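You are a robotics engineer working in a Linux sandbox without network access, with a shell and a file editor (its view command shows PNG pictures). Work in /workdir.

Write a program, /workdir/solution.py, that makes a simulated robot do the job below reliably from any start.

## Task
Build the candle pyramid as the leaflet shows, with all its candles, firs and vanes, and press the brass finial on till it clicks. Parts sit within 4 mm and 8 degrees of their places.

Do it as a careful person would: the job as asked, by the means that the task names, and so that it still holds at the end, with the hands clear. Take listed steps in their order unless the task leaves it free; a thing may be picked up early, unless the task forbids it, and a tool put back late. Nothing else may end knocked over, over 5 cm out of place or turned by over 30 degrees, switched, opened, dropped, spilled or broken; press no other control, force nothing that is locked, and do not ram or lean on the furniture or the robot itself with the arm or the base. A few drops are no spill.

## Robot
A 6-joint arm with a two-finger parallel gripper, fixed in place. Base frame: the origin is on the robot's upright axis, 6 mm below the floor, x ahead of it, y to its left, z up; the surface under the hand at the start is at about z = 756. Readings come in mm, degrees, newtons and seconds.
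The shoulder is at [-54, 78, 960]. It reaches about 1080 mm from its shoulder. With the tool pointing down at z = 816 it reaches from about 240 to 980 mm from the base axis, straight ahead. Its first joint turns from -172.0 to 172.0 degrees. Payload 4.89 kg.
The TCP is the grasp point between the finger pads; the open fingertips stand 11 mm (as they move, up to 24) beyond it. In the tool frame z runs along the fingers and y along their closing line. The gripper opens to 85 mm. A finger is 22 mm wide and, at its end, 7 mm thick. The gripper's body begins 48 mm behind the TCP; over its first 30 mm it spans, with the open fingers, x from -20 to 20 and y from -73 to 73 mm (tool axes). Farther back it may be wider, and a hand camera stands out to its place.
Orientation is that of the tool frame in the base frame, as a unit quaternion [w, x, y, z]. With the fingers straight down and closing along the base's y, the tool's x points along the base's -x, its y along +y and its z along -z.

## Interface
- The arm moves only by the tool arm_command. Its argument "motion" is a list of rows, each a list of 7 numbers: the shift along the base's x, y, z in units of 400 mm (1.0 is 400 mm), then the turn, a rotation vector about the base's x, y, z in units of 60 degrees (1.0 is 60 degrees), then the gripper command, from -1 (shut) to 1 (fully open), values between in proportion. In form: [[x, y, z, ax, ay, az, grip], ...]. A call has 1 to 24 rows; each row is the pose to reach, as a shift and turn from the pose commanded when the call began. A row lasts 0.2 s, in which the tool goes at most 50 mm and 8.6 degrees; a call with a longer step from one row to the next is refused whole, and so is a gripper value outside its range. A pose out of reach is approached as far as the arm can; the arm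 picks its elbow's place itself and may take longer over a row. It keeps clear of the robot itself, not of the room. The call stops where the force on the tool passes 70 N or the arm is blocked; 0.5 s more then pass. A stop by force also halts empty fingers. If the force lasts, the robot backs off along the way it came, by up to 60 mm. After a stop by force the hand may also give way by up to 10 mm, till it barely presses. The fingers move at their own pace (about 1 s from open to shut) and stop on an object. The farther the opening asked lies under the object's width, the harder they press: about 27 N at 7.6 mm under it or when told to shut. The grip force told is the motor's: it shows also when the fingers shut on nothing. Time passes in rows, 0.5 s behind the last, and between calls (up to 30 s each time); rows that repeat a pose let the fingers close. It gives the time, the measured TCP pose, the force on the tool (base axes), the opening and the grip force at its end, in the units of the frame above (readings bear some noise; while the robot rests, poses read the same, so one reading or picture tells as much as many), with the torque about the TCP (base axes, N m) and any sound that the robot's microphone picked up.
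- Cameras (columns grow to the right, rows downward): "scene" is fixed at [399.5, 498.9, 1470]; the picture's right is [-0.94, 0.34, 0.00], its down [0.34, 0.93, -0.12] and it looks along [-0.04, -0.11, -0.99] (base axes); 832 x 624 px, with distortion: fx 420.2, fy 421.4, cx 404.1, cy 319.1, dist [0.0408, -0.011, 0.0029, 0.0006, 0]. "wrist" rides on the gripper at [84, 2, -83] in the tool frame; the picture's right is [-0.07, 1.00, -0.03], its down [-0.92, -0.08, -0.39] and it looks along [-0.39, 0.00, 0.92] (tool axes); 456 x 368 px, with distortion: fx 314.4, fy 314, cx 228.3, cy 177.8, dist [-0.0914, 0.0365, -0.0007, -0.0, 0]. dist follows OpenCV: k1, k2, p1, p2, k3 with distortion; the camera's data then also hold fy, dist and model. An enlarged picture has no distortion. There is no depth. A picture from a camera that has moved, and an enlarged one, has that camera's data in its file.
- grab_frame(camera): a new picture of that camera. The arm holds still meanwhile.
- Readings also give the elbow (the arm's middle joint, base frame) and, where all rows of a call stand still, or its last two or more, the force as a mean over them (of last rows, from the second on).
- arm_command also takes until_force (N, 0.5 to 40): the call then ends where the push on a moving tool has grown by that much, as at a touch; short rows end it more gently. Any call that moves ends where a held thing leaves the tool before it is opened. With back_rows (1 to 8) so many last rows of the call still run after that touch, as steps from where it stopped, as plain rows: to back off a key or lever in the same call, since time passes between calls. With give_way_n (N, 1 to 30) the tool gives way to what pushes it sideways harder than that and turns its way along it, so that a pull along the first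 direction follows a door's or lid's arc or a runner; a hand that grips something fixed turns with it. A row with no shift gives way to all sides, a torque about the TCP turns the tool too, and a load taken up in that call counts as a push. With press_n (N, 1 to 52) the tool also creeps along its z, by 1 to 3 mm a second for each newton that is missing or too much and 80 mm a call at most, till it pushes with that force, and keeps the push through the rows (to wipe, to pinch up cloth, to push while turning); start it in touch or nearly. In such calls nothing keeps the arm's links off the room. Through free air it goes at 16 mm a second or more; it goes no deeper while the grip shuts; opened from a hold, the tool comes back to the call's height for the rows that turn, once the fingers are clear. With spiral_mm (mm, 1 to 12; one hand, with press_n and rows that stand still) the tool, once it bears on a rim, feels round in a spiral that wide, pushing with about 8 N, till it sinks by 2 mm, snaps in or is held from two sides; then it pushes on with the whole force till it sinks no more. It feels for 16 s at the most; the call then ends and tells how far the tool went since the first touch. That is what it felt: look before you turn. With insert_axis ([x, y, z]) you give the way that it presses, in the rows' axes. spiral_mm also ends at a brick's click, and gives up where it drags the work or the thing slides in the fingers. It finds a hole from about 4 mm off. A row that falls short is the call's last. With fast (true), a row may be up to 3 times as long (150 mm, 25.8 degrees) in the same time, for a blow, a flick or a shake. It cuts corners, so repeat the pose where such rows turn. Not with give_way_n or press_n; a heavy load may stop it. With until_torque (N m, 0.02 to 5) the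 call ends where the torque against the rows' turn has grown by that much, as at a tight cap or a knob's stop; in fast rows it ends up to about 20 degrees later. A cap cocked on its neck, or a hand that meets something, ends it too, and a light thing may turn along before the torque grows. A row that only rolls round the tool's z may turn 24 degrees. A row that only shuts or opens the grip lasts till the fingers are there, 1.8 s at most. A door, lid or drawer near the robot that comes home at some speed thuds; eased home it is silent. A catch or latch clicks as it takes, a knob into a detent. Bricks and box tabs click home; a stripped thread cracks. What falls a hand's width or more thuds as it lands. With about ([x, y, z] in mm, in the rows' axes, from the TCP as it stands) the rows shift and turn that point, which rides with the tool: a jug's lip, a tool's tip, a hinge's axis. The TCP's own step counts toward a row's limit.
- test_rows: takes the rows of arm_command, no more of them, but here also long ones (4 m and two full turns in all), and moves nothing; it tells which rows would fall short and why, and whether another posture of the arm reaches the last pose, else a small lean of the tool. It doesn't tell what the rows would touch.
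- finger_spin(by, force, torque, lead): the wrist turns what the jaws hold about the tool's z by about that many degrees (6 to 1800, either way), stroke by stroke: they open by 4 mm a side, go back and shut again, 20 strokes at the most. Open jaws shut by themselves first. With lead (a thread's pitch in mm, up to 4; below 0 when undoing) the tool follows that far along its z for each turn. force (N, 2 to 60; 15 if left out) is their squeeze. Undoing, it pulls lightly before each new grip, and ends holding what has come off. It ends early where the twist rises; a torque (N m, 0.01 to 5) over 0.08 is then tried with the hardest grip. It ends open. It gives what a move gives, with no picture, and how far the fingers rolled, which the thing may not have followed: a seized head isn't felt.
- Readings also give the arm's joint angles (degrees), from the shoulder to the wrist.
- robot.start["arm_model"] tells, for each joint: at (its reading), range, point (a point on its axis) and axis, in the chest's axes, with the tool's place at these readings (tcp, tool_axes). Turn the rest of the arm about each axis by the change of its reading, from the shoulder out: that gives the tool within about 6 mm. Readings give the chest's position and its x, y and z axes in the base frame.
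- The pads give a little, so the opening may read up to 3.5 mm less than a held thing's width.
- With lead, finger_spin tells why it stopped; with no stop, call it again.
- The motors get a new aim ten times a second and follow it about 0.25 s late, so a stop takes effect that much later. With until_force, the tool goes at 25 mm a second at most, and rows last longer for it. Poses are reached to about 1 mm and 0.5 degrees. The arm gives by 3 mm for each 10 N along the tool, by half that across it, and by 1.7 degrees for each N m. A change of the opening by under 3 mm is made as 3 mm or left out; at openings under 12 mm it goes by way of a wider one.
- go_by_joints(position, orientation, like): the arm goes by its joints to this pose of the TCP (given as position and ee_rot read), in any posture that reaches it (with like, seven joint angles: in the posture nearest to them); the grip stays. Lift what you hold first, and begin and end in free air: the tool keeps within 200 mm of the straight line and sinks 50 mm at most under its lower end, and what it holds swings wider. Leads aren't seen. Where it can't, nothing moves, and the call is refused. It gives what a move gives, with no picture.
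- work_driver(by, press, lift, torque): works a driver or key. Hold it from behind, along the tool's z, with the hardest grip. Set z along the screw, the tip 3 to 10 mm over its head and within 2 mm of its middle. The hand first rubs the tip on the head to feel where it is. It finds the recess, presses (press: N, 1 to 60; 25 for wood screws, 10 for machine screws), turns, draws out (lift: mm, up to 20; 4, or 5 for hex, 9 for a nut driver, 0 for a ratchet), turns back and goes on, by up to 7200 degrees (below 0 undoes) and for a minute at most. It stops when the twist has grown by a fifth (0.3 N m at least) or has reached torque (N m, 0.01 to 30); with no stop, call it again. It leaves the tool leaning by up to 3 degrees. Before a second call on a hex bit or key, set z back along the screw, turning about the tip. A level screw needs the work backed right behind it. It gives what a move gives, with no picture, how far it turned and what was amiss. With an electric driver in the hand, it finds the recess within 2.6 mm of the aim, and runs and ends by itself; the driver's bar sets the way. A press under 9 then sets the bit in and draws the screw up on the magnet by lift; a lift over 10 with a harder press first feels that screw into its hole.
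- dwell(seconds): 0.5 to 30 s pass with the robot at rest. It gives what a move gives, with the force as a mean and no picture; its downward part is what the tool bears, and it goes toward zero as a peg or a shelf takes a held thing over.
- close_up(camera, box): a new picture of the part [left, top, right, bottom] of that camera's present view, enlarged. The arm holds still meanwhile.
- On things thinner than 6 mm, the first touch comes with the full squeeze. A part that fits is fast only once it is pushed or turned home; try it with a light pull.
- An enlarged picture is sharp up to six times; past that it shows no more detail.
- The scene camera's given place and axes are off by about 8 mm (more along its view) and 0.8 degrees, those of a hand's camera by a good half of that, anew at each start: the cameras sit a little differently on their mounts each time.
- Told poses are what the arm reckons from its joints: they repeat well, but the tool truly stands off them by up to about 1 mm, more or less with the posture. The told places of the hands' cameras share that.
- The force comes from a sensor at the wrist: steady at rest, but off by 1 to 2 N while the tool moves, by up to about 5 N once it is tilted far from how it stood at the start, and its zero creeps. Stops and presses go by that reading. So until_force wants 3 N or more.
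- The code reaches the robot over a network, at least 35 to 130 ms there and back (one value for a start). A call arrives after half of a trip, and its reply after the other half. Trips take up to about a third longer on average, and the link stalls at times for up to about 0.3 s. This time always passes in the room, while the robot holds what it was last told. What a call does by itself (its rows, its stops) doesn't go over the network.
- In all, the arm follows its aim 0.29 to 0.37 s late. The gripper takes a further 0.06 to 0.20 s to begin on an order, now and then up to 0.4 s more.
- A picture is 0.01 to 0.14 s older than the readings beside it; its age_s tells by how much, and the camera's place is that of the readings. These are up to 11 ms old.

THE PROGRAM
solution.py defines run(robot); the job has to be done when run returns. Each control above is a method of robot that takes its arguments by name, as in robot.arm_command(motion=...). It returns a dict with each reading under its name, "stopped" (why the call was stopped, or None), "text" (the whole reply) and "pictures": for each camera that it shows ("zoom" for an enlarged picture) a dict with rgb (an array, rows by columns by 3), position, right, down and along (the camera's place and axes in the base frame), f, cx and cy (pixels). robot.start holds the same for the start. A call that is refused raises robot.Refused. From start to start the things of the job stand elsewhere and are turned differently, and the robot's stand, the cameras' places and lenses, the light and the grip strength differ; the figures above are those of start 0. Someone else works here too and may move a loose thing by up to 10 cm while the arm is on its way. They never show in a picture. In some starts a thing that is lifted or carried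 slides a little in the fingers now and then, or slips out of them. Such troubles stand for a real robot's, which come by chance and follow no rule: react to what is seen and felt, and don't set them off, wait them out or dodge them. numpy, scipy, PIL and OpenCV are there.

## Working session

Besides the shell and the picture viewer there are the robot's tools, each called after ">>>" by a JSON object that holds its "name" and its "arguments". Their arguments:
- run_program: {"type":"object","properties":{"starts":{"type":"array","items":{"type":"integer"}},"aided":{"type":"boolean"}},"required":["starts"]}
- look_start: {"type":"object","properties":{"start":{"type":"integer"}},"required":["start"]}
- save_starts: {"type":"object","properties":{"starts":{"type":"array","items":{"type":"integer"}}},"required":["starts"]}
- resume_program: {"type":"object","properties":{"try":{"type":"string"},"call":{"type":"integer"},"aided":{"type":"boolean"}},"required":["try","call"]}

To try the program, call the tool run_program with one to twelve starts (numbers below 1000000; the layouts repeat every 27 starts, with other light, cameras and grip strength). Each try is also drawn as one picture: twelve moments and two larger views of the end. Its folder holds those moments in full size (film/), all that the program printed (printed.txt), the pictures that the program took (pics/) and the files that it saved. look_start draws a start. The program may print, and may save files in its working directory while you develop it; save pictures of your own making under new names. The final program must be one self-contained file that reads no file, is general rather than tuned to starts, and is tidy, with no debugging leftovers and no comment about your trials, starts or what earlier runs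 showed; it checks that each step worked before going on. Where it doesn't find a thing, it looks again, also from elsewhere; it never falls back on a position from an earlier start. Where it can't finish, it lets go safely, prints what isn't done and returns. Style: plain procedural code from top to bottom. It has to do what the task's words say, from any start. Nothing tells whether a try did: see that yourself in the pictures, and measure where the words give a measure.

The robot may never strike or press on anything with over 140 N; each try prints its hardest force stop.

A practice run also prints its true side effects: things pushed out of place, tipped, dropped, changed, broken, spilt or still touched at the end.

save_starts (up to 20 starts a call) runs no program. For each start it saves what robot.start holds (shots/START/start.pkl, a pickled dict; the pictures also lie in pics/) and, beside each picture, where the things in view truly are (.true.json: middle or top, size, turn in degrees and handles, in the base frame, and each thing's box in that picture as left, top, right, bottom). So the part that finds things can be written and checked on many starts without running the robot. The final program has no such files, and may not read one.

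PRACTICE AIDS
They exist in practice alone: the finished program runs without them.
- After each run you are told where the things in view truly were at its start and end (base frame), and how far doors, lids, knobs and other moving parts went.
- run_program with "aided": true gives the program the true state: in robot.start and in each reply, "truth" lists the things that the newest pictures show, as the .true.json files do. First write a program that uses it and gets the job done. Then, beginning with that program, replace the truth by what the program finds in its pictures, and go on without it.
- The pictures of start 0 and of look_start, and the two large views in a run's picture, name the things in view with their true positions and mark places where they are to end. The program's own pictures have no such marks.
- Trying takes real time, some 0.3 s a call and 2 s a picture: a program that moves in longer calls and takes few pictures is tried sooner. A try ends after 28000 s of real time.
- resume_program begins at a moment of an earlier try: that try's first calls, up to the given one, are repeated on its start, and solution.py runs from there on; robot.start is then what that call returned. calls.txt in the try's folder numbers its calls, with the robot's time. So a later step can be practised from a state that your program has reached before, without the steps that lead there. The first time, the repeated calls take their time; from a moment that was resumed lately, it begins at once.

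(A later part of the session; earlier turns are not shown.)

```bash
cd /workdir && cat src/30_robot.py src/35_clear.py
```

```text
# ---------------------------------------------------------------- moving and taking pictures

class Mishap(Exception):
    """A step did not go as planned."""


def note(reply):
    """Keeps the readings of a reply."""
    tool = shift(*reply["position"])
    tool[:3, :3] = Rotation.from_quat(np.roll(reply["ee_rot"], -1)).as_matrix()
    S.update(tool=tool, width=reply["grip_width"], force=np.array(reply.get("mean force", reply["force"])))
    S["clicked"] |= any(sound in reply.get("heard", "") for sound in ("snap", "click"))
    if S["held"]:
        S["held"]["pose"] = tool @ S["held"]["in hand"]
    return reply


def move(path, rest=1, touching=False, **options):
    """Moves the tool through the poses. The reply's "stopped" says why, if it did not get to the end.

    Rows count from the pose last commanded, the aim. In free air the aim is drawn toward the measured pose.
    """
    path = list(path) + [path[-1]] * rest
    for part in np.array_split(np.array(path), -(-len(path) // 24)):
        rows = [[*(pose[:3, 3] - S["aim"][:3, 3]) / 400, *turn_between(S["aim"], pose) / 60, S["grip"] / 42.5 - 1]
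                for pose in part]
        try:
            reply = note(S["robot"].arm_command(motion=np.round(rows, 7).tolist(), **options))
        except S["robot"].Refused as refusal:
            raise Mishap(f"a move was refused ({refusal})") from refusal
        if "out of reach" in reply["text"]:
            reply["stopped"] = reply["stopped"] or "out of reach"
        log_reply(reply, options, part[-1], touching)  #DEV
        S["aim"] = between(part[-1], S["tool"], 1 if reply["stopped"] else 0 if touching else 0.3)
        if S["held"] and S["width"] < S["grip"] + 1.5:
            raise Mishap(f"a {forget(S['held'])} slipped out of the fingers")
        if reply["stopped"]:
            break
    return reply


def set_grip(opening, rest=1):
    S["grip"] = float(np.clip(opening, 0, 85))
    move([S["aim"]], rest, touching=True)


def creep(goal, step, force):
    """Moves straight to the pose in short rows. Tells whether it touched something on the way."""
    return bool(move(line(S["aim"], goal, step), 1, until_force=force)["stopped"])


def camera_pose(picture):
    pose = shift(*picture["position"])
    pose[:3, :3] = Rotation.from_matrix(np.c_[picture["right"], picture["down"], picture["along"]]).as_matrix()
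    return pose


def snap(points=None, margin=0.0, camera="wrist"):
    """A picture without distortion, enlarged to show the points and a margin (mm) round them."""
    lens = S["lenses"][camera]
    size = np.array(lens["rgb"].shape[1::-1], float)
    low, high, depth = 0 * size, size, 330
    if points is not None:
        local = carry(inv(S["tool"] @ S["mount"]), points)
        depth = np.maximum(local[:, 2:], 30)
        flat = np.clip(local[:, :2] / depth, -1.2, 1.2)
        spots = flat * (1 + lens["dist"][0] * norm(flat)[:, None] ** 2) * lens["f"] + [lens["cx"], lens["cy"]]
        pad = margin * lens["f"] / depth
        low, high = np.clip((spots - pad).min(0), 0, size), np.clip((spots + pad).max(0), 0, size)
        half = size * max(((high - low) / size).max(), 1 / 6) / 2
        middle = np.clip((low + high) / 2, half, size - half)
        low, high = middle - half, middle + half
    picture = S["robot"].close_up(camera=camera, box=[int(round(k)) for k in (*low, *high)])["pictures"]["zoom"]
    view = {"rgb": picture["rgb"], "f": picture["f"], "centre": np.array([picture["cx"], picture["cy"]]),
            "eye": camera_pose(picture), "distance": np.mean(depth)}
    if camera == "wrist":
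        tool = view["eye"] @ inv(S["told mount"])
        view.update(tool=tool, eye=tool @ S["mount"], width=S["width"])
    return view


def project(view, points):
    local = carry(inv(view["eye"]), points)
    return local[..., :2] / np.maximum(local[..., 2:], 1) * view["f"] + view["centre"], local[..., 2]


def in_picture(view, spots, border=3):
    return ((spots > border) & (spots < np.array(view["rgb"].shape[1::-1]) - 1 - border)).all(-1)


def sample(image, spots):
    """The image's values at an array of pixel places with two leading axes."""
    return cv2.remap(image, spots.astype(np.float32), None, cv2.INTER_LINEAR, borderMode=cv2.BORDER_REPLICATE)


def pointing_down(yaw):
    return turn(Z * yaw) @ turn(Y * 180)


def viewpoint(target, distance, yaw, lean=(0, 0), aside=0.0):
    """A tool pose from which the hand camera has the target in its free upper middle; it leans out where need be."""
    ray = S["mount"][:3, :3] @ unit(np.array([aside, -0.12, 1]))
    upright = pointing_down(yaw) @ turn([*lean, 0])
    sight = upright[:3, :3] @ ray
    eye = target - sight * distance
    for _ in range(30):
        wanted = unit(target - eye)
        tool = turn(unit(np.cross(sight, wanted)) * angle_between(sight, wanted)) @ upright
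        tool[:3, 3] = eye - carry(tool, S["mount"][:3, 3])
        short = 20 - posture(tool)[1][0]
        if short < 2:
            break
        eye = eye + unit((S["shoulder"] - eye) * [1, 1, 0]) * short * 0.6
    return tool


# ---------------------------------------------------------------- keeping clear

@functools.cache
def hand_boxes(width):
    """Boxes round the +y half of the hand: finger, palm, body, plug, the camera and its strut."""
    x, _, z = S["mount"][:3, 3]
    body = [[(-a, 0, -160), (a, b, -89)] for a, b in ((38, 19), (31, 31), (19, 38))]
    return np.vstack([finger_boxes(width), body, [[(-20, 0, -95), (20, 32, -48)], [(-59, 0, -127), (0, 18, -81)],
                                                  [(x - 17, 0, z - 36), (x + 28, 20, z + 7)],
                                                  [(0, 0, z - 55), (x + 10, 14, z - 8)]]])


@functools.cache
def hand_corners(width):
    corners = np.array([corner for box in hand_boxes(width) for corner in itertools.product(*box.T)])
    return np.vstack([corners, corners * [1, -1, 1]])


def beyond_mat(points):
    """How far outside the mat's edge the points lie; over the mat this is negative."""
    return (abs(carry(inv(S["ground"]), points)[..., :2]) - np.array(MAT) * S["scale"]).max(-1)


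def over_ground(points):
    return points[..., 2] - S["ground"][2, 3] + MAT_THICKNESS * S["scale"] * (beyond_mat(points) > 2)


def obstacles(*left_out):
    """Points on all known things and on the mat's edge."""
    rim = ring(oblong(-1, 1, -1, 1) * MAT * S["scale"], 0)
    return np.vstack([carry(S["ground"], spread(rim, np.roll(rim, -1, 0), 3)[0])]
                     + [carry(thing["pose"], thing["shape"]["skin"]) for thing in others(*left_out)])


def gap(tool, width, points, enough=12.0):
    """The least distance from the hand to the points, up to what is enough."""
    boxes, local = hand_boxes(round(width)), carry(inv(tool), points)
    local[:, 1] = abs(local[:, 1])
    near = local[((local > boxes[:, 0].min(0) - enough) & (local < boxes[:, 1].max(0) + enough)).all(1)]
    near = near[(near[:, 2] < enough - 70) | (abs(near[:, 0]) < 20 + enough), None]
    return norm(near - np.clip(near, boxes[:, 0], boxes[:, 1])).min(initial=enough)


def arm_gap(tool, points):
    """The least distance from the wrist and the forearm to the points."""
    (joints,), _, (side,), (link,) = posture(tool)
    wrist = carry(tool, -Z * S["hand"])
    elbow = S["shoulder"] + carry(turn(Z * joints[0]) @ turn(Y * joints[1]), Z * S["upper"])
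    chain = np.array([carry(tool, -Z * 180), wrist, wrist + S["wrist"] * link, wrist + S["wrist"] * link - 127 * side, elbow])
    offsets, ways = points[points[:, 2] > chain[:, 2].min() - 90, None] - chain[:-1], np.diff(chain, axis=0)
    shares = np.clip((offsets * ways).sum(-1) / norm(ways) ** 2, 0, 1)
    return norm(offsets - shares[..., None] * ways).min(initial=90) - 55


def way_out(tool):
    """The steepest way up on which what is between the open fingers does not meet them."""
    return unit(Z - tool[2, 1] * tool[:3, 1])


def climb(pose, height, way=Z):
    """Poses from this one upward; they draw in where the arm would not reach."""
    spare = min(8.0, posture(pose)[1][0])
    return [drawn_in(shift(*way * rise) @ pose, spare) for rise in np.linspace(0, height, 1 + int(np.ceil(height / 28)))]


def load():
    """Points on what is held, in the tool's frame."""
    return carry(S["held"]["in hand"], S["held"]["shape"]["skin"][::7]) if S["held"] else np.zeros((1, 3))


def is_clear(tool, tree, room=12.0):
    """Whether the hand, the arm and what is held keep that far from the tree's points."""
    return (gap(tool, S["width"], tree.data, room) >= room and arm_gap(tool, tree.data) >= room
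            and tree.query(carry(tool, load()), distance_upper_bound=room)[0].min() >= room)


def route(goal):
    """A path up, over and down to the goal that keeps the hand, the arm and what is held off all known things."""
    if not S["things"]:
        return sweep(S["aim"], goal)
    hull, tree = np.vstack([hand_corners(round(S["width"])), load()]), cKDTree(obstacles(S["held"]))
    floor = max([S["ground"][2, 3] + 20] + [corners_of(thing)[:, 2].max() for thing in loose(*STEPS) if not S["held"]])
    for height in floor + np.arange(10, 300, 15):
        up, down = (climb(end, max(0, height - carry(end, hull)[:, 2].min())) for end in (S["aim"], goal))
        over = sweep(up[-1], down[-1])
        if all(is_clear(pose, tree) for a, b in zip(up[-1:] + over, over) for pose in line(a, b, 20)):
            return up[1:] + up[1:][-1:] + over + down[1:][-1:] + down[-2::-1]
    return None


def travel(goal):
    """Goes to the pose by a clear route and tells whether it got there."""
    path = route(goal) if reachable(goal)[0] else None
    return bool(path) and not move(path)["stopped"]


def travel_to_first(goals, room):
    """Goes to the first of the poses that is in reach and has that much room round it. Tells whether it did."""
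    tree = cKDTree(obstacles(S["held"]))
    for goal in goals:
        if reachable(goal)[0] and is_clear(goal, tree, room):
            return travel(goal)
    return False
```

```bash
cd /workdir && cat src/40_fit.py src/45_search.py src/50_survey.py
```

```text
# ---------------------------------------------------------------- fitting shapes to pictures

def hidden(view, points, things):
    """Which of the points the things or the fingers hide from the camera."""
    eye = view["eye"][:3, 3]
    covered = np.zeros(len(points), bool)
    sights = unit(points - eye)
    for thing in [*things, {"pose": view["tool"], "shape": hand_shape(round(view["width"] * 2) / 2)}]:
        shape, offset = thing["shape"], middle_of(thing) - eye
        near = ~covered & (offset @ offset - (sights @ offset) ** 2 < shape["radius"] ** 2)
        if near.any():
            planes = (shape["planes"] @ inv(thing["pose"])).astype(np.float32)
            here = points[near].astype(np.float32) @ planes[:, :3].T + (planes[:, 3] + np.float32(0.15))
            rise = (eye - points[near]).astype(np.float32) @ planes[:, :3].T
            crossing = -here / np.where(rise == 0, np.float32(1e-9), rise)
            enters = np.maximum.reduceat(np.where(rise < 0, crossing, 0), shape["pieces"], 1)
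            leaves = np.minimum.reduceat(np.where(rise >= 0, crossing, 1), shape["pieces"], 1)
            covered[near] = (enters < leaves).any(1)
    return covered


def visible_edges(view, thing, around, most=260):
    """Indices of the thing's edge points that show in the picture, and how surely each shows."""
    shape = thing["shape"]
    to_eye = carry(inv(thing["pose"]), view["eye"][:3, 3]) - shape["points"]
    front = np.einsum("ijk,ik->ij", shape["faces"], to_eye) > 0
    outline = front[:, 0] != front[:, 1]
    chosen = np.flatnonzero(outline | front[:, 0] & (shape["sharp"] | shape["rim"]))
    spots, depth = project(view, carry(thing["pose"], shape["points"][chosen]))
    seen = in_picture(view, spots) & (depth > 20)
    chosen, depth = chosen[seen], depth[seen]
    pixels = shape["lengths"][chosen] * norm(np.cross(shape["along"][chosen], unit(to_eye[chosen]))) * view["f"] / depth
    chosen = chosen[np.diff(np.floor(np.r_[0, pixels.cumsum()] / max(2.0, pixels.sum() / most))) > 0]
    chosen = chosen[~hidden(view, carry(thing["pose"], shape["points"][chosen]), [thing, *around])]
    return chosen, np.where(outline | shape["rim"], 1.0, 0.5)[chosen]


def slopes(view):
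    """The picture as brightness and two colour differences, and its slopes to the right and downward."""
    if "slopes" not in view:
        mix = np.float32([[0.33, 0.34, 0.33], [0.9, -0.9, 0], [0.4, 0.4, -0.8]])
        image = cv2.GaussianBlur(view["rgb"].astype(np.float32) @ mix.T, (0, 0), 0.6 if view["f"] < 600 else 1.0)
        view["slopes"] = image, cv2.Sobel(image, -1, 1, 0) / 8, cv2.Sobel(image, -1, 0, 1) / 8
    return view["slopes"]


def find_edges(view, points, along, reach):
    """For each edge point, the clearest picture edges beside it: their offsets (mm) along a normal and their clarity."""
    image, right, down = slopes(view)
    spots, depth = project(view, points)
    normal = unit(np.cross(points - view["eye"][:3, 3], along))
    across = (normal @ view["eye"][:3, :3])[:, :2]
    pixel = depth * norm(across) / view["f"]
    across = unit(across).astype(np.float32)[:, None]
    span = int(np.clip(reach / np.median(pixel), 3, 70)) + 1
    steps = np.arange(-span, span + 1)
    places = spots[:, None] + steps[:, None] * across
    gx, gy = sample(right, places), sample(down, places)
    slope = norm(gx * across[..., :1] + gy * across[..., 1:])
    sideways = norm(gy * across[..., :1] - gx * across[..., 1:])
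    before, at, after = slope[:, :-2], slope[:, 1:-1], slope[:, 2:]
    strength = np.maximum(at - 1.5 * sideways[:, 1:-1], 0) * (at > before) * (at >= after)
    strength /= 1.5 + 0.03 * sample(image, places[:, span - 3:span + 4:2])[..., 0].mean(1, keepdims=True)
    offsets = (steps[1:-1] + np.clip((after - before) / 2 / np.maximum(2 * at - before - after, 1e-6), -1, 1))
    best = np.argsort(-strength, 1)[:, :5]
    strength = np.take_along_axis(strength, best, 1)
    return normal, np.take_along_axis(offsets, best, 1) * pixel[:, None], strength ** 2 / (1 + strength ** 2), pixel


def gather_edges(thing, views, edges, reach):
    rows = []
    for view, (chosen, trust) in zip(views, edges):
        if len(chosen) > 5:
            points = carry(thing["pose"], thing["shape"]["points"][chosen])
            along = thing["shape"]["along"][chosen] @ thing["pose"][:3, :3].T
            rows.append((points, trust / max(1, len(chosen) / 60), *find_edges(view, points, along, reach)))
    return [np.concatenate(column) for column in zip(*rows)]


def fit(thing, views, slack=(5, 5, 5, 8, 8, 8), reach=3.0, frame=None, around=(), growth=0.0):
    """A copy of the thing, moved so that its edges lie on those in the pictures.

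    slack says how far it may be off along and about the axes of the frame; growth does so for its size.
    The copy's "support" is the share of its visible edges that were found.
    """
    frame = shift(*middle_of(thing)) if frame is None else frame
    stiffness = 1 / np.maximum(np.r_[slack[:3], np.radians(slack[3:]), growth], 1e-6) ** 2
    start, found, change = thing["pose"], dict(thing, support=0.0, shown=0.0), np.zeros(7)
    reaches = [r for r in reach / 1.7 ** np.arange(6) if r > 0.6] + [0.5, 0.5]
    for stage, tolerance in enumerate(reaches):
        if stage % 2 == 0:
            edges = [visible_edges(view, found, around) for view in views]
        columns = gather_edges(found, views, edges, 1.6 * tolerance)
        if not columns:
            return dict(thing, support=0.0, shown=0.0)
        points, trust, normal, offsets, clarity, pixel = columns
        local, normal = carry(inv(frame), points) - change[:3], normal @ frame[:3, :3]
        jacobian = np.c_[normal, np.cross(local, normal), (local * normal).sum(1)]
        width, step, rows = np.hypot(0.6 * tolerance, 0.7 * pixel)[:, None], np.zeros(7), np.arange(len(points))
        for _ in range(4):
            merit = clarity / (1 + ((offsets - (jacobian @ step)[:, None]) / width) ** 2 / 2) ** 2
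            best = merit.argmax(1)
            weight = trust * merit[rows, best] / (0.3 ** 2 + (0.7 * pixel) ** 2)
            step = np.linalg.solve(jacobian.T * weight @ jacobian + np.diag(stiffness),
                                   jacobian.T * weight @ offsets[rows, best] - stiffness * change)
        change += step
        moved = shift(*change[:3]) @ turn(np.degrees(change[3:6])) @ np.diag([*[1 + change[6]] * 3, 1])
        found.update(pose=frame @ moved @ inv(frame) @ start, shown=trust.sum(),
                     support=trust @ merit[rows, best] / trust.sum())
    return found


def calibrate(views):
    """Finds how the hand camera truly sits from points that several pictures share, and returns those points."""
    sift = cv2.SIFT_create(1500, contrastThreshold=0.01, enable_precise_upscale=True)
    rays, marks = [], []
    for view in views:
        keys, descriptions = sift.detectAndCompute(cv2.cvtColor(view["rgb"], cv2.COLOR_RGB2GRAY), None)
        rays.append(ring((np.reshape([key.pt for key in keys], (-1, 2)) - view["centre"]) / view["f"], 1))
        marks.append(descriptions)
    pairs, sights = [], []
    for i, j in itertools.combinations([k for k in range(len(views)) if len(rays[k]) > 10], 2):
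        matches = [a for a, b in cv2.BFMatcher().knnMatch(marks[i], marks[j], k=2) if a.distance < 0.7 * b.distance]
        for match in sorted(matches, key=lambda m: m.distance)[:200]:
            pairs.append((i, j))
            sights.append((rays[i][match.queryIdx], rays[j][match.trainIdx]))
    pairs, sights, tools = np.array(pairs), unit(np.array(sights)), np.array([view["tool"] for view in views])

    def mount(change):
        return S["told mount"] @ shift(*change[:3]) @ turn(change[3:] / 6)

    def meet(change):
        eyes = (tools @ mount(change))[pairs]
        a, b = np.einsum("npij,npj->pni", eyes[..., :3, :3], sights)
        gap, normal = eyes[:, 1, :3, 3] - eyes[:, 0, :3, 3], np.cross(a, b)
        miss = 400 * (normal * gap).sum(1) / np.maximum(np.hypot(norm(np.cross(gap, a)), norm(np.cross(gap, b))), 1)
        distance = (np.cross(gap, b) * normal).sum(1) / np.maximum(norm(normal), 1e-6) ** 2
        return miss, eyes[:, 0, :3, 3] + a * distance[:, None], norm(normal)

    change = np.zeros(6)
    for limit, spread_px in ((20, 3), (4, 0.7), (1.2, 0.3)):
        miss, points, parallax = meet(change)
        good = (abs(miss) < limit) & (abs(points[:, 2] - TABLE_HEIGHT - 80) < 140) & (parallax > 0.15)
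        pairs, sights = pairs[good], sights[good]
        change = least_squares(lambda c: np.r_[meet(c)[0], c / 30], change, loss="cauchy", f_scale=spread_px).x
    S["mount"] = mount(change)
    for view in views:
        view["eye"] = view["tool"] @ S["mount"]
    return meet(change)[1]


# ---------------------------------------------------------------- searching pictures for things

CELL = 2.5
LEVELS = np.r_[-8:44:4, 44:165:8]  # heights over the mat at which the pictures are laid on one another


def likeness(view, colour):
    """How well each pixel matches one of the kit's colours, from 0 to 1. Brass must also outshine what is round it."""
    if colour not in view:
        pale, deep, tolerance = map(np.float32, COLOURS[colour])
        logs = np.log(view["rgb"] + np.float32(6))
        offset = logs[..., [0, 2]] - logs[..., 1:2] - pale
        share = np.clip(offset @ (deep - pale) / ((deep - pale) @ (deep - pale)), 0, 1)
        match = 1 / (1 + (norm(offset - share[..., None] * (deep - pale)) / tolerance) ** 4)
        if colour == "brass":
            yellow, shrink = cv2.subtract(view["rgb"][..., 1], view["rgb"][..., 2]), view["distance"] / view["f"] / 2.2
            usual = cv2.medianBlur(cv2.resize(yellow, None, fx=shrink, fy=shrink, interpolation=cv2.INTER_AREA), 21)
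            match *= np.clip((np.float32(yellow) - cv2.resize(usual, yellow.shape[::-1])) / 35, 0, 1)
        view[colour] = np.uint8(255 * match)
    return view[colour] / np.float32(255)


def clues(view):
    """Per pixel: whether it is free of the fingers, its edges by their doubled compass angle, and its colour matches."""
    if "clues" not in view:
        image, gx, gy = slopes(view)
        cos2, sin2 = (gx * gx - gy * gy).sum(-1), 2 * (gx * gy).sum(-1)
        angle, slope = np.arctan2(sin2, cos2) / 2, np.hypot(cos2, sin2) ** 0.5
        across = np.stack([np.cos(angle), np.sin(angle)], -1)
        spots = np.stack(np.indices(angle.shape)[::-1], -1)
        crest = (slope >= sample(slope, spots + across)) & (slope >= sample(slope, spots - across))
        strength = (slope * crest / (2.5 + 0.04 * cv2.blur(image[..., 0], (5, 5)))) ** 3
        normal = np.dstack([across, -((spots - view["centre"]) * across).sum(-1) / view["f"]])
        normal = normal @ (inv(S["ground"]) @ view["eye"])[:3, :3].T
        compass = 2 * np.arctan2(normal[..., 1], normal[..., 0])
        blur = 1.6 * view["f"] / 330
        edges = np.dstack([np.cos(compass), np.sin(compass)]) * (strength / (1 + strength))[..., None]
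        free = np.ones(angle.shape, np.uint8)
        for (low, high), side in itertools.product(finger_boxes(view["width"]), (1, -1)):
            corners = np.array(list(itertools.product(*zip(low - 1.5, high + 1.5)))) * [1, side, 1]
            cv2.fillConvexPoly(free, cv2.convexHull(project(view, carry(view["tool"], corners))[0].astype(np.int32)), 0)
        layers = [free, cv2.GaussianBlur(edges, (0, 0), blur) * 2.3 * blur, *(likeness(view, c) for c in COLOURS)]
        view["clues"] = (np.dstack(layers) * free[..., None]).astype(np.float32)
    return view["clues"]


def stack_clues(views, low, high, levels=LEVELS):
    """The mean of all pictures' clues for each level and each cell of a patch of the ground."""
    size = np.ceil((np.array(high) - low) / CELL).astype(int)
    total = np.zeros((len(levels), size[1], size[0], 3 + len(COLOURS)), np.float32)
    for view in views:
        lens = np.array([[view["f"], 0, view["centre"][0]], [0, view["f"], view["centre"][1]], [0, 0, 1]])
        for layer, z in zip(total, levels):
            to_picture = lens @ (inv(view["eye"]) @ S["ground"] @ shift(*low, z))[:3, [0, 1, 3]] * [CELL, CELL, 1]
            layer += cv2.warpPerspective(clues(view), to_picture, size, flags=cv2.INTER_LINEAR | cv2.WARP_INVERSE_MAP)
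        del view["clues"]
    total /= total[..., :1] + np.float32(0.2)
    cells = np.stack(np.indices(size[::-1])[::-1], -1) * CELL + low
    return {"maps": np.ascontiguousarray(np.moveaxis(total, -1, 0)), "levels": np.array(levels), "cells": cells,
            "frame": S["ground"]}


def correlate(stack, channel, points, weights):
    """For each cell, the weighted sum of one clue at the points, were their origin in that cell."""
    maps = stack["maps"][channel]
    rows, columns = maps.shape[1:]
    total = np.zeros((rows, columns), np.float32)
    levels = abs(points[:, 2:] - stack["levels"]).argmin(1)
    for (x, y), k, weight in zip(np.round(points[:, :2] / CELL).astype(int), levels, np.float32(weights)):
        total[max(0, -y):rows - max(0, y), max(0, -x):columns - max(0, x)] += (
            maps[k, max(0, y):rows + min(0, y), max(0, x):columns + min(0, x)] * weight)
    return total


def scan(stack, kind, rests, allowed, count, yaws):
    """The likeliest poses of a kind of thing that rests in one of the given ways in the allowed cells."""
    shape = S["shapes"][kind]
    best, which, poses = np.zeros(allowed.shape, np.float32), np.zeros(allowed.shape, int), []
    skin = shape["skin"][np.linspace(0, len(shape["skin"]) - 1, 29).astype(int)]
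    for rest in rests:
        upward = shape["faces"] @ rest[2, :3] > 0.05
        chosen = np.flatnonzero((upward[:, 0] != upward[:, 1]) | upward[:, 0] & (shape["sharp"] | shape["rim"]))
        lengths = (shape["lengths"] * (1 + shape["rim"]))[chosen].cumsum()
        chosen = chosen[np.searchsorted(lengths, np.arange(0.5, 47) / 47 * lengths[-1])]
        for yaw in yaws if kind not in ROUND or rest[2, 2] < 0.99 else [0]:
            pose = turn(Z * yaw) @ shift(*-carry(rest, shape["middle"])[:2]) @ rest
            points = carry(pose, shape["points"][chosen])
            compass = 2 * np.radians(bearing(pose[:3, :3] @ shape["along"][chosen].T) + 90)
            edges = correlate(stack, 1, points, np.cos(compass) / 47) + correlate(stack, 2, points, np.sin(compass) / 47)
            colour = correlate(stack, 3 + list(COLOURS).index(PAINT[kind]), carry(pose, skin), np.full(29, 1 / 29))
            score = (edges + 0.1) * (colour + 0.1)
            which[score > best] = len(poses)
            best = np.maximum(best, score)
            poses.append(pose)
    best *= allowed
    peaks = sorted(zip(*np.nonzero((best == cv2.dilate(best, np.ones((7, 7)))) & (best > 0.04))), key=lambda at: -best[at])
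    return [(best[at], stack["frame"] @ shift(*stack["cells"][at]) @ poses[which[at]]) for at in peaks[:count]]


def resting(kind, rotation):
    """The pose, so turned, in which the thing just touches the plane z = 0."""
    return shift(z=-carry(rotation, S["shapes"][kind]["corners"])[:, 2].min()) @ rotation


def lying_vane(roll):
    poses = [resting("vane", turn(Y * pitch) @ turn(X * roll)) for pitch in range(-15, 16)]
    return min(poses, key=lambda pose: carry(pose, [35, 0, 5])[2])


def rest_groups(kind):
    """The ways in which a kind of thing may rest, in groups from the usual to the rare."""
    if kind == "vane":
        return [[resting(kind, turn(Y * 3))], [lying_vane(roll) for roll in range(-90, 91, 22)],
                [lying_vane(roll) for roll in range(110, 251, 28)]]
    if kind in ROUND:
        tilts = [[0], [90, 103], [75, 60, 45, 25, 120]]
        return [[resting(kind, turn(Y * tilt)) for tilt in group] for group in tilts]
    leaning = [turn(Y * (7 if kind == "crossbar" else 14)) @ turn(Z * spin) for spin in
               {"crossbar": (0,), "hub": (0, 30), "turntable": (0, 40, 80)}[kind]]
    over = {"crossbar": turn(X * 90), "hub": turn(Y * 90), "turntable": turn(Y * 147)}[kind]
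    return [[np.eye(4)], [resting(kind, rotation) for rotation in leaning], [resting(kind, over)]]


def judge(thing, views, around):
    """Gives a fitted thing its merit, from 0 to 1, by its edges and its colour."""
    skin = thing["shape"]["skin"]
    points = carry(thing["pose"], skin[np.linspace(0, len(skin) - 1, 97).astype(int)])
    matches = [0.0]
    for view in views:
        spots = project(view, points)[0]
        seen = in_picture(view, spots)
        seen[seen] = ~hidden(view, points[seen], around)
        if seen.any():
            matches += list(sample(likeness(view, PAINT[thing["kind"]]), spots[None, seen])[0])
    edges = thing["support"] / FAINT.get(thing["kind"], 1) * min(1, thing["shown"] / 20)
    in_use = thing["built"] or S["held"] is not None
    return dict(thing, merit=edges * np.clip(np.mean(matches) / 0.6, 0.75 * in_use, 1))


def overlap(a, b):
    if norm(middle_of(a) - middle_of(b)) > a["shape"]["radius"] + b["shape"]["radius"]:
        return False
    same = a["kind"] == b["kind"]
    return (depth_in(b, carry(a["pose"], a["shape"]["skin"][::3])) > (-3 if same else -0.5)).mean() > 0.33


def accept(guesses, enough):
    """Takes the best guesses for what is missing; one that has misled before counts for less."""
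    merits = [guess["merit"] * 0.75 ** sum(overlap(guess, old) for old in S["lost"] if old["kind"] == guess["kind"])
              for guess in guesses]
    for merit, guess in sorted(zip(merits, guesses), key=lambda pair: -pair[0]):
        if merit > enough and missing(guess["kind"]) and not any(overlap(guess, known) for known in S["things"]):
            S["things"].append(guess)


def search(kinds, views, low, high):
    """Adds to the known things those that are missing, as far as the pictures show them on this patch of ground."""
    stack = stack_clues(views, low, high)
    cells = carry(S["ground"], np.dstack([stack["cells"], np.zeros(stack["cells"].shape[:2])]))
    edge, on_base = beyond_mat(cells), (abs(carry(inv(S["base"]["pose"]), cells)[..., :2]) < [115, 70]).all(-1)
    on_table = edge > -25
    for leaflet in loose("leaflet"):
        on_table &= (abs(carry(inv(level(leaflet["pose"])), cells)[..., :2] - [0, 200]) > 195).any(-1)
    floors = [(0, edge < 25), (-MAT_THICKNESS, on_table), (BASE_THICKNESS, on_base)]
    guesses = []
    for rarity, enough in ((0, 0.45), (1, 0.4), (2, 0.3)):
        for kind in kinds:
            if missing(kind) and rarity < len(rest_groups(kind)):
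                period = PERIOD.get(kind, 360) if rarity == 0 else 360
                yaws = np.arange(0, period, np.clip(200 // S["shapes"][kind]["radius"], 2, 10))
                scans = [found for height, allowed in floors if allowed.any() for found in scan(
                    stack, kind, shift(z=height * S["scale"]) @ rest_groups(kind)[rarity], allowed, 12, yaws)]
                fresh = [new_thing(kind, pose) for _, pose in sorted(scans, key=lambda found: -found[0])]
                fresh = [thing for thing in fresh if not any(overlap(thing, known) for known in S["things"])]
                guesses += [judge(fit(thing, views, (5, 5, 4, 10, 10, 10), around=S["things"]), views, S["things"])
                            for thing in fresh[:2 * missing(kind) + 2]]
        accept(guesses, enough)


def missing(kind):
    return STEPS.get(kind, 1) - sum(thing["kind"] == kind for thing in S["things"])


# ---------------------------------------------------------------- surveying the table

TABLE_HEIGHT = 756.0  # roughly; the pictures give the true one
TABLE = (-450, -250), (450, 380)  # the corners of the ground round the mat's middle where parts may lie


def mat_guesses(view):
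    """Poses where an orange plate lies in a blue mat on a table that is not blue, the likeliest first."""
    cell, cells = 8.0, np.arange(-140, 141)
    ground = np.stack([*np.meshgrid(cells * cell, cells * cell), np.full((len(cells),) * 2, TABLE_HEIGHT + 12)], -1)
    spots, _ = project(view, ground)
    colour = sample(view["rgb"], spots) + np.float32(8)
    seen = (in_picture(view, spots) & (norm(ground[..., :2]) > 220)).astype(np.float32)
    blue = np.clip(np.log(colour[..., 2] / colour[..., 0]), -1.0, 0.3) * seen
    x, y = np.meshgrid(*[np.arange(-52, 53) * cell] * 2)
    guesses = []
    for yaw in range(-180, 180, 3):
        cos, sin = np.cos(np.radians(yaw)), np.sin(np.radians(yaw))
        u, v = x * cos + y * sin, y * cos - x * sin
        mat, plate = np.maximum(abs(u) - 330, abs(v) - 148), np.maximum(abs(u - 10) - 105, abs(v - 42) - 62)
        means = []
        for zone in (plate < -8, (plate > 12) & (plate < 45), (mat < 0) & (plate > 12), (mat > 5) & (mat < 35)):
            kernel = (zone / zone.sum()).astype(np.float32)
            share = cv2.filter2D(seen, -1, kernel, borderType=cv2.BORDER_CONSTANT)
            mean = cv2.filter2D(blue, -1, kernel, borderType=cv2.BORDER_CONSTANT) / np.maximum(share, 0.01)
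            means.append(np.where(share > 0.45, mean, np.nan))
        score = np.nan_to_num(np.maximum(means[1] - means[0], 0) * np.maximum(means[2] - means[3], 0))
        best = np.unravel_index(score.argmax(), score.shape)
        guesses.append((np.sqrt(score[best]), shift(*ground[best] - 4 * Z) @ turn(Z * yaw)))
    distinct = []
    for score, pose in sorted(guesses, key=lambda guess: -guess[0]):
        if score > 0.2 and all(norm(pose[:3, 3] - other[:3, 3]) > 200 for _, other in distinct):
            distinct.append((score, pose))
    return distinct


def facing(point, offset=0.0):
    """The tool's heading at that point with its last joint turned by the offset."""
    return posture(shift(*point))[0][0, 0] + offset


def overview(mat):
    """Wide pictures of the mat and the table round it, each spot from three sides."""
    spots = [(-270, 140), (-240, -70), (0, -80), (240, -70), (280, 110)]
    if norm(carry(mat, [-270, 140, 0]) - S["tool"][:3, 3]) > norm(carry(mat, [280, 110, 0]) - S["tool"][:3, 3]):
        spots.reverse()
    views, side = [], -np.sign(posture(S["tool"])[0][0, 5] + 1e-6)
    for offset in (115 * side, 0, -115 * side):
        for u, v in spots:
            target = carry(mat, [u, v, 0])
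            if travel(viewpoint(target, 365, facing(target, offset))):
                views.append(snap())
        spots.reverse()
    return views


def base_views(middle):
    """Closer pictures of the base, with the hand leaning all ways."""
    views, side = [], -np.sign(posture(S["tool"])[0][0, 5] + 1e-6)
    for offset, lean in ((150, (0, -12)), (80, (0, 18)), (60, (18, -24)), (0, (0, 20)), (-60, (-18, -24)), (-80, (0, 18))):
        if travel(viewpoint(middle, 330, facing(middle, offset * side), (lean[0] * side, lean[1]))):
            views.append(snap([middle], 120))
    return views


def find_base(rough, points, wide, close):
    """Finds the base, which gives the kit's size and the height of the mat. Tells whether it is there."""
    local = carry(inv(rough), points)
    heights = local[(abs(local[:, :2] - [12, 42]) < [95, 50]).all(1), 2]
    if len(heights) < 10:
        return False
    make_shapes(0.96)
    S["ground"] = rough @ shift(z=np.median(heights))
    stack = stack_clues(wide, (-180, -110), (200, 190), [0])
    guesses = scan(stack, "base", [np.eye(4)], np.ones(stack["cells"].shape[:2]), 3, range(-12, 13, 2))
    fits = [fit(new_thing("base", pose), wide + close, (9, 9, 9, 0, 0, 5), 6, pose, growth=0.05) for _, pose in guesses]
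    base = max(fits, key=lambda thing: thing["support"], default={"support": 0})
    if base["support"] < 0.35:
        return False
    make_shapes(0.96 * norm(base["pose"][:3, 0]))
    S["base"] = dict(new_thing("base", level(base["pose"])), built=True)
    S["ground"] = S["base"]["pose"] @ shift(z=-BASE_THICKNESS * S["scale"])
    S["things"] = [S["base"]]
    return True


def find_furniture(views):
    """Finds the mat, whose middle becomes the origin of the ground, the racks on it and the leaflet behind it."""
    stack = stack_clues(views, (-480, -330), (480, 400), [0, 7, 13, *range(30, 250, 20)])
    blue, score = 3 + list(COLOURS).index("blue"), 0
    for side in (-1, 1):
        x, y = np.array(MAT) * S["scale"] - MAT_BORDER + 4 * side
        band = spread(ring(oblong(-x, x, -y, y), 0), np.roll(ring(oblong(-x, x, -y, y), 0), -1, 0), 8)[0]
        score -= correlate(stack, blue, band, np.full(len(band), side))
    score[norm(stack["cells"]) > 110] = -np.inf
    S["ground"] = S["ground"] @ shift(*stack["cells"].reshape(-1, 2)[score.argmax()])
    edge = beyond_mat(carry(stack["frame"], np.dstack([stack["cells"], np.zeros(score.shape)])))
    behind = (edge > 0) & (stack["cells"][..., 1] > 100)
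    guesses = [fit(new_thing("leaflet", pose), views, (9, 9, 2, 0.5, 0, 3), 8, level(pose))
               for _, pose in scan(stack, "leaflet", [shift(z=-4) @ turn(X * 60)], behind, 5, range(-16, 17))]
    guesses += [fit(new_thing(kind, pose @ shift(along)), views, (5, 5, 0.3, 0, 0, 4), around=S["things"]) for kind in RACKS
                for _, pose in scan(stack, kind, [np.eye(4)], edge < -35, 9, range(76, 105, 2)) for along in (-7, 0, 7)]
    accept([judge(guess, views, []) for guess in guesses], 0.2)


def survey():
    """Finds the base, the furniture round it and the parts. Tells whether the base was found."""
    for swing in (0, 40, -80):
        if swing:
            travel(turn_about(S["shoulder"], Z * swing) @ S["tool"])
        for _, rough in mat_guesses(snap(camera="scene"))[:2]:
            wide, close = overview(rough), base_views(carry(rough, [12, 42, 17]))
            if len(wide + close) > 8 and find_base(rough, calibrate(wide + close), wide, close):
                find_furniture(wide)
                search(STEPS, wide, *TABLE)
                return True
    return False
```

```bash
cd /workdir && cat src/60_plan.py src/70_places.py src/75_look.py
```

```text
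# ---------------------------------------------------------------- planning grasps

# Where each part may be held: x and z in its own frame, and how far the closing line is rolled from its y about its x.
HOLDS = {"candle": [(0, 54, 0)], "turntable": [(0, 22, 0)], "fir": [(0, 13, 0)], "shaft": [(0, 98, 0), (0, 60, 0)],
         "pillar": [(0, 85, 0), (0, 107, 0)], "crossbar": [(x, 6, 0) for x in (0, 25, -25, 50, -50, 70, -70)],
         "hub": [(0, 8, 0)], "vane": [(6.5, 5, 0), (6.5, 5, 180), (16, 5, 90), (16, 5, 270)],
         "finial": [(0, 15, 0), (0, 15, 90)]}
SKEWS = {"vane": (0, 15, -15), "crossbar": (0, 7, -7, 14, -14)}  # how far the pads may stand askew on flat sides
PLAY = 6.5  # how much wider than a part the fingers open


def pinch(points, aside, depth):
    """Where along y pads close on the points when their tips go this deep, and a cost for how poorly they hold."""
    between = points[(abs(points[:, 0] - aside) < 11) & (points[:, 2] < depth) & (points[:, 2] > depth - 37.5)]
    low, high = between[:, 1].min(initial=99), between[:, 1].max(initial=-99)
    if not 8 < high - low < 75:
        return low, high, np.inf
    patches = [between[abs(between[:, 1] - side) < 0.04] for side in (low, high)]
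    length = max(norm(np.ptp(patch, axis=0)) for patch in patches)
    bites = np.array([depth - patch[:, 2].min() for patch in patches])
    return low, high, 50 / length + (16 / (bites + 0.5)).sum() if length > 5 and bites.max() > 2 else np.inf


@functools.cache
def grasps(kind):
    """Ways to hold a part: the tool's pose in the part's frame, the width there and a cost."""
    shape, found = S["shapes"][kind], []
    surface = np.vstack([shape["points"], make_shape(*kit_solids()[kind], S["scale"], 0.3)["skin"]])
    pitches = range(-30, 31, 15) if kind in ("vane", "hub", "turntable") else [45, -45, 55, -55, *range(-70, 71, 10)]
    for (x, z, roll), skew, pitch in itertools.product(HOLDS[kind], SKEWS.get(kind, [0]), pitches):
        frame = shift(x * S["scale"], 0, z * S["scale"]) @ turn(X * (roll + skew)) @ turn(Y * (180 + pitch))
        local = carry(inv(frame), surface)
        for aside, depth in itertools.product((0, 6, -6) if kind in ROUND else [0], (-6, -4.5, -3, -1.5, 0, 1.2, 2.5, 4, 5.5, 10, 18)):
            low, high, cost = pinch(local, aside, depth)
            if cost == np.inf:
                continue
            tool = frame @ shift(aside, (low + high) / 2, depth - fingertip(high - low))
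            if gap(tool, high - low + PLAY, shape["skin"]) > (0.5 if roll % 180 else 2):
                cost += 0.3 * abs(aside) + 0.25 * abs(x) + 0.8 * abs(skew) + 0.03 * max(0, pitch)
                spins = range(0, PERIOD[kind], 15) if kind in ("turntable", "hub") else [0]
                found += [{"tool": turn(Z * spin) @ tool, "width": high - low, "cost": cost} for spin in spins]
                if kind == "vane":
                    found.append({"tool": tool @ turn(Z * 180), "width": high - low, "cost": cost + 5})
    return found


def alike(kind):
    """The turns of a part that leave it looking the same."""
    turns = np.array([turn(Z * spin) for spin in range(0, 360, 15 if kind in ROUND else PERIOD.get(kind, 360))])
    if kind in ("pillar", "crossbar"):
        return np.vstack([turns, turns @ turn_about(S["shapes"][kind]["middle"], X * 180)])
    return turns


def strain(tools):
    """A cost for each tool pose from its lean and from the arm's posture; infinite where the arm can't take it."""
    lean, (joints, stretch, _, _) = angle_between(tools[:, :3, 2], -Z), posture(tools)
    cost = (0.2 * lean + 0.002 * lean ** 2 + 0.004 * abs(joints[:, 5]) + 0.3 * np.maximum(0, joints[:, 2] - 140)
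            + 0.1 * np.maximum(0, 25 - stretch))
    allowed = reachable(tools, 3) & reachable(shift(z=20) @ tools, 3) & (lean < 58) & (abs(joints[:, 5]) < 168)
    return np.where(allowed, cost, np.inf)


def crowding(tool, width, points, limit):
    """A cost for how closely the hand passes other things at a grasp and on its way there."""
    corners = carry(tool, np.vstack([hand_corners(round(width)), hand_corners(round(width + PLAY))]))
    tight = over_ground(corners).min()
    if tight < 1:
        return np.inf
    points = points[points[:, 2] > corners[:, 2].min() - 2.5]
    beside, room = points[points[:, 2] > corners[:, 2].min()], 10.0
    tight = min(tight, gap(tool, width, points, 2.5), gap(tool, width + PLAY, points, 2.5))
    for rise in (0, 12, 28, 50, 80, 120):
        pose = drawn_in(shift(*way_out(tool) * rise) @ tool, 5) if rise > 30 else shift(*way_out(tool) * rise) @ tool
        room = gap(pose, width + PLAY, beside, room)
        cost = 4 * (2.5 - tight) + 0.17 * (10 - room) ** 2
        if tight < 0.9 or room < 1.3 or cost > limit:
            return np.inf
    return cost if arm_gap(tool, beside) > 15 else np.inf


def best_pose(poses, grasp, points, limit=np.inf):
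    """The cost and the index of that pose of a part in which this grasp is easiest."""
    tools, best = poses @ grasp["tool"], (np.inf, None)
    costs = strain(tools) + S["dice"].random(len(tools)) * min(3 * S["setbacks"], 8)
    for k in np.argsort(costs):
        if costs[k] < limit:
            total = costs[k] + crowding(tools[k], grasp["width"], points, limit - costs[k])
            if total < limit:
                best, limit = (total, k), total - 0.3
    return best


def near_obstacles(thing, poses):
    points = obstacles(thing)
    distance = cKDTree(poses[:, :2, 3]).query(points[:, :2])[0]
    return points[distance < thing["shape"]["radius"] + 70 + 2 * np.maximum(0, points[:, 2] - poses[:, 2, 3].min())]


def plan(thing, places, limit=np.inf):
    """The cheapest way to take the thing where it is and bring it to one of the places, or None."""
    turns = alike(thing["kind"])
    starts, ends = thing["pose"] @ turns, np.vstack([place @ turns for place in places])
    here, there, best = near_obstacles(thing, starts), near_obstacles(thing, ends), None
    options = [(grasp["cost"] + strain(ends @ grasp["tool"]).min(), strain(starts @ grasp["tool"]).min(), grasp)
               for grasp in grasps(thing["kind"])]
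    for least, _, grasp in sorted(options, key=lambda option: option[0] + option[1]):
        taking, start = best_pose(starts, grasp, here, limit - least) if least < limit else (np.inf, None)
        if start is not None:
            putting, end = best_pose(ends, grasp, there, limit - grasp["cost"] - taking)
            if end is not None:
                best = {"grasp": turns[start] @ grasp["tool"], "width": grasp["width"], "place": end // len(turns),
                        "cost": grasp["cost"] + taking + putting}
                limit = best["cost"] - 1
    return best


# ---------------------------------------------------------------- where the parts go

# For each part: the part that carries it, its seats on that part and how deep it goes on or in.
SEATS = {"candle": ("base", [shift(*cup) for cup in CUPS], 14),
         "turntable": ("base", [shift(z=3)], 12),
         "fir": ("turntable", [seat @ shift(z=-7) for seat in FIR_SEATS], 7),
         "shaft": ("turntable", [shift(z=15.8)], 18),
         "pillar": ("base", [shift(*post, -15) for post in POSTS], 15),
         "crossbar": ("base", [shift(z=100)], 62),
         "hub": ("shaft", [shift(z=115)], 28),
         "vane": ("hub", VANE_SEATS, 10),
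         "finial": ("shaft", [shift(z=131)], 12)}
ROTOR_ROOM = 185  # from this far off the pyramid's axis the hand gets down past the vanes


def built(*kinds):
    return [thing for thing in S["things"] if thing["kind"] in kinds and thing["built"]]


def loose(*kinds):
    return [thing for thing in S["things"] if thing["kind"] in kinds and not thing["built"]]


def true_seat(kind, number):
    """A seat's pose, leaning as the part that carries it does."""
    carrier, seats, _ = SEATS[kind]
    return built(carrier)[0]["pose"] @ shift(*seats[number][:3, 3] * (S["scale"] - 1)) @ seats[number]


def seat_pose(kind, number):
    """The upright pose to which a part is brought."""
    pose = level(true_seat(kind, number))
    if kind != "vane":
        pose[:3, :3] = S["base"]["pose"][:3, :3]
    if kind == "crossbar":
        left, right = sorted((top_of(pillar) for pillar in built("pillar")), key=lambda top: top @ pose[:3, 0])
        pose = shift(*true_seat("hub", 0)[:2, 3], pose[2, 3]) @ turn(Z * bearing(right - left))
    if kind in ("hub", "finial"):
        pose[:2, 3] = top_of(built("shaft")[0])[:2]
    return pose


def top_of(thing):
    """The upper end of a round part's axis."""
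    return max(carry(thing["pose"], [0 * Z, 2 * thing["shape"]["middle"]]), key=lambda end: end[2])


def free_seats(kind):
    return [number for number in range(STEPS[kind]) if all(thing["seat"] != number for thing in built(kind))]


def free_spots(thing, rest):
    """Roomy places on the mat, clear of the pyramid's vanes, to put a thing down so that it rests in the given way."""
    tree = cKDTree(obstacles(thing)[:, :2])
    rest = shift(*-carry(rest, thing["shape"]["middle"])[:2]) @ rest
    outline = thing["shape"]["skin"][::len(thing["shape"]["skin"]) // 30]
    places = np.array([S["ground"] @ shift(u, v) for u in range(-300, 301, 15) for v in range(-135, 136, 15)])
    in_reach = reachable([shift(*place[:3, 3] + 30 * Z) @ pointing_down(facing(place[:3, 3])) for place in places], 50)
    upright, spots = thing["kind"] in ROUND and rest[2, 2] > 0.99, []
    for yaw in [0] if upright else range(0, 360, 30):
        poses = places @ turn(Z * yaw) @ rest
        room = np.array([tree.query(carry(pose, outline)[:, :2])[0].min() for pose in poses]) * in_reach
        if thing["kind"] == "finial":
            room *= norm(places[:, :2, 3] - S["base"]["pose"][:2, 3]) > ROTOR_ROOM + 10
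        for _ in range(6 if upright else 2):
            if room.max() > 12:
                spots.append(poses[room.argmax()])
                room *= norm(places[:, :2, 3] - places[room.argmax(), :2, 3]) > 50
    return spots


def plan_relay(thing):
    """A plan to put the thing down where, and so turned that, it can be taken better, or None."""
    kind = thing["kind"]
    if kind == "vane":
        roll = np.degrees(np.arctan2(thing["pose"][2, 1], thing["pose"][2, 2]))
        rests = [shift(z=drop) @ lying_vane(-30 + wrap(roll + 30) * share) for share in (0, 0.3, 0.6) for drop in (0, 4)]
    else:
        rests = [resting(kind, turn(Y * tilt)) for tilt in {"finial": (0, 90)}.get(kind, [90 * (kind in ROUND)])]
    for rest in rests:
        spots = free_spots(thing, rest)
        found = spots and plan(thing, spots)
        if found:
            return dict(found, spot=spots[found["place"]], cost=found["cost"] + 100)
    return None


def plan_part(thing):
    """A plan that brings the part to a free seat, else to a spot on the way; None if it can't be taken."""
    kind, free = thing["kind"], free_seats(thing["kind"])
    if kind == "finial" and (free_seats("vane") or thing["pose"][2, 2] < 0.95):
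        return plan_relay(thing)
    balancing = [number for number in free if kind == "vane" and number ^ 1 not in free]
    for seats in filter(None, (balancing, free)):
        limit = (30 if kind == "crossbar" else 75) + 5 * S["setbacks"]
        found = plan(thing, [seat_pose(kind, number) for number in seats], limit)
        if found:
            return dict(found, seat=seats[found["place"]])
    return plan_relay(thing)


# ---------------------------------------------------------------- keeping track of things

# First guesses for a slide in the fingers: sideways, downward and turned about the closing line.
SLIDES = [(0, 0, 0), (0, 3, 0), (0, 7, 0), (0, 12, 0), (0, -3, 0), (3, 1, 0), (-3, 1, 0),
          (0, 2, 5), (0, 2, -5), (0, 2, 13), (0, 2, -13), (0, 2, 25), (0, 2, -25)]


def look(point, distance, yaw, aside=0.0):
    """Takes the hand camera to where it sees the point, farther off where things are in the way."""
    return travel_to_first((viewpoint(point, distance + extra, yaw + swing, aside=aside)
                            for extra in (0, 25, 50, 80, 120, 170) for swing in (0, 30, -30)), 20)


def heading(tool):
    return bearing(tool[:3, 1]) - 90


def close_views(things, yaw):
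    """Enlarged pictures of the things from the left and from the right."""
    points = np.vstack([corners_of(thing) for thing in things])
    middle = (points.min(0) + points.max(0)) / 2
    distance = 175 + norm(points - middle).max()
    return [snap(points, 10) for aside in (-0.33, 0.33) if look(middle, distance, yaw, aside)]


def refit(thing, views, slack, reach=3.0, frame=None):
    around = others(thing)
    found = judge(fit(thing, views, slack, reach, frame, around), views, around)
    log_fit(thing, found, views)  #DEV
    return found


def settle(thing, found):
    """Takes over a fitted pose if the pictures bear it out. The base takes along all that is built on it."""
    if found["merit"] > 0.3:
        change = found["pose"] @ inv(thing["pose"])
        for moved in built("base", *STEPS) if thing is S["base"] else [thing]:
            moved["pose"] = change @ moved["pose"]
        thing["merit"] = 1.0
    return found["merit"] > 0.3


def locate(thing, views):
    """Fits a thing closely, from several first guesses. Tells whether it is still about where it was."""
    around, middle = others(thing), middle_of(thing)
    flips = [turn_about(thing["shape"]["middle"], X * flip) for flip in ((0, 180) if thing["kind"] == "finial" else [0])]
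    near = [shift(*offset) for offset in (0 * X, 3 * X, -3 * X, 3 * Y, -3 * Y, 3 * Z, -3 * Z)]
    far = [shift(*S["dice"].normal(0, 5, 3)) @ turn_about(middle, S["dice"].normal(0, 8, 3)) for _ in range(25)]
    for changes in (near, near + far):
        fits = [fit(dict(thing, pose=change @ thing["pose"] @ flip), views, (5, 5, 4, 8, 8, 8), around=around)
                for change in changes for flip in flips]
        found = judge(max(fits, key=lambda one: one["support"]), views, around)
        if found["merit"] > 0.55:
            break
    log_fit(thing, found, views)  #DEV
    return settle(thing, found)


def measure(thing, yaw):
    return locate(thing, close_views([thing], yaw))


def forget(thing):
    """Strikes a part off the known things, so that it is searched for again. Returns its kind."""
    S["things"] = others(thing)
    S["lost"].append(dict(thing, sought=False))
    if S["held"] is thing:
        S["held"] = None
    return thing["kind"]


def look_round(point):
    """Wide pictures of the ground round a point from four sides, and the corners of that patch."""
    spot = carry(inv(S["ground"]), point) * [1, 1, 0]
    point, side = carry(S["ground"], spot), np.sign(posture(S["tool"])[0][0, 5] + 1e-6)
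    set_grip(85)
    views = [snap() for offset in (-100 * side, 100 * side) for aside in (-0.25, 0.25)
             if look(point, 330, facing(point, offset), aside)]
    return views, np.maximum(spot[:2] - 190, TABLE[0]), np.minimum(spot[:2] + 190, TABLE[1])


def find_lost():
    """Searches round the places where things were last seen."""
    for thing in S["lost"]:
        if not thing["sought"] and missing(thing["kind"]):
            views, low, high = look_round(middle_of(thing))
            search([thing["kind"]], views, low, high)
            log_search(thing["kind"], views)  #DEV
        thing["sought"] = True


def check_surroundings(thing, yaw):
    """Makes sure that the loose parts round this one stand where they are thought to, and finds those that don't."""
    if look(middle_of(thing), 320, yaw):
        view = snap()
        for part in loose(*STEPS):
            distance = norm(middle_of(part) - middle_of(thing))
            if part is not thing and distance < 220 and in_picture(view, project(view, corners_of(part))[0]).all():
                found = refit(part, [view], (2, 2, 1, 2, 2, 3))
                gone = found["shown"] > 20 and found["merit"] < 0.22
                vague = part["merit"] < 0.5 and distance < thing["shape"]["radius"] + 50
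                if (gone or vague) and not measure(part, yaw):
                    forget(part)
    find_lost()


def check_hold():
    """Finds how the held part sits in the fingers. The less a slide follows its weight, the clearer it has to show."""
    thing, tool = S["held"], S["tool"]
    corners = corners_of(thing)
    views = [snap(corners[carry(inv(tool), corners)[:, 2] > -30], 10)]
    around, frame = others(thing), shift(*carry(tool, Z * (fingertip(S["width"]) - 8)))
    frame[:3, :3] = np.c_[np.cross(tool[:3, 1], -way_out(tool)), tool[:3, 1], -way_out(tool)]
    firm = fit(thing, views, (0.3, 1, 0.35, 2, 0.7, 3), 1.5, frame, around)
    jump = (inv(frame) @ firm["pose"] @ inv(thing["pose"]) @ frame)[0, 3]
    best, best_score = firm, firm["support"] - 0.1 * max(0, abs(jump) - 0.5)
    slid = None  #DEV
    for x, z, pitch in SLIDES:
        start = frame @ shift(x, 0, z) @ turn(Y * pitch) @ inv(frame) @ thing["pose"]
        found = fit(dict(thing, pose=start), views, (0.15 + 0.1 * abs(x), 1, 5, 3, 1 + abs(pitch), 3), 4, frame, around)
        slide = inv(frame) @ found["pose"] @ inv(thing["pose"]) @ frame
        rise = max(0, -slide[2, 3], (middle_of(found) - middle_of(thing))[2])
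        score = found["support"] - 0.05 - 0.02 * (abs(slide[0, 3]) + rise) - 0.25 * abs(slide[0, 2])
        slid = found if slid is None or found["support"] > slid["support"] else slid  #DEV
        if score > best_score:
            best, best_score = found, score
    best = judge(best, views, around)
    log_hold(thing, firm, slid, best, views)  #DEV
    if best["merit"] < 0.2:
        raise Mishap(f"the {thing['kind']} can't be made out in the fingers")
    thing.update({"pose": best["pose"], "in hand": inv(tool) @ best["pose"]})
```

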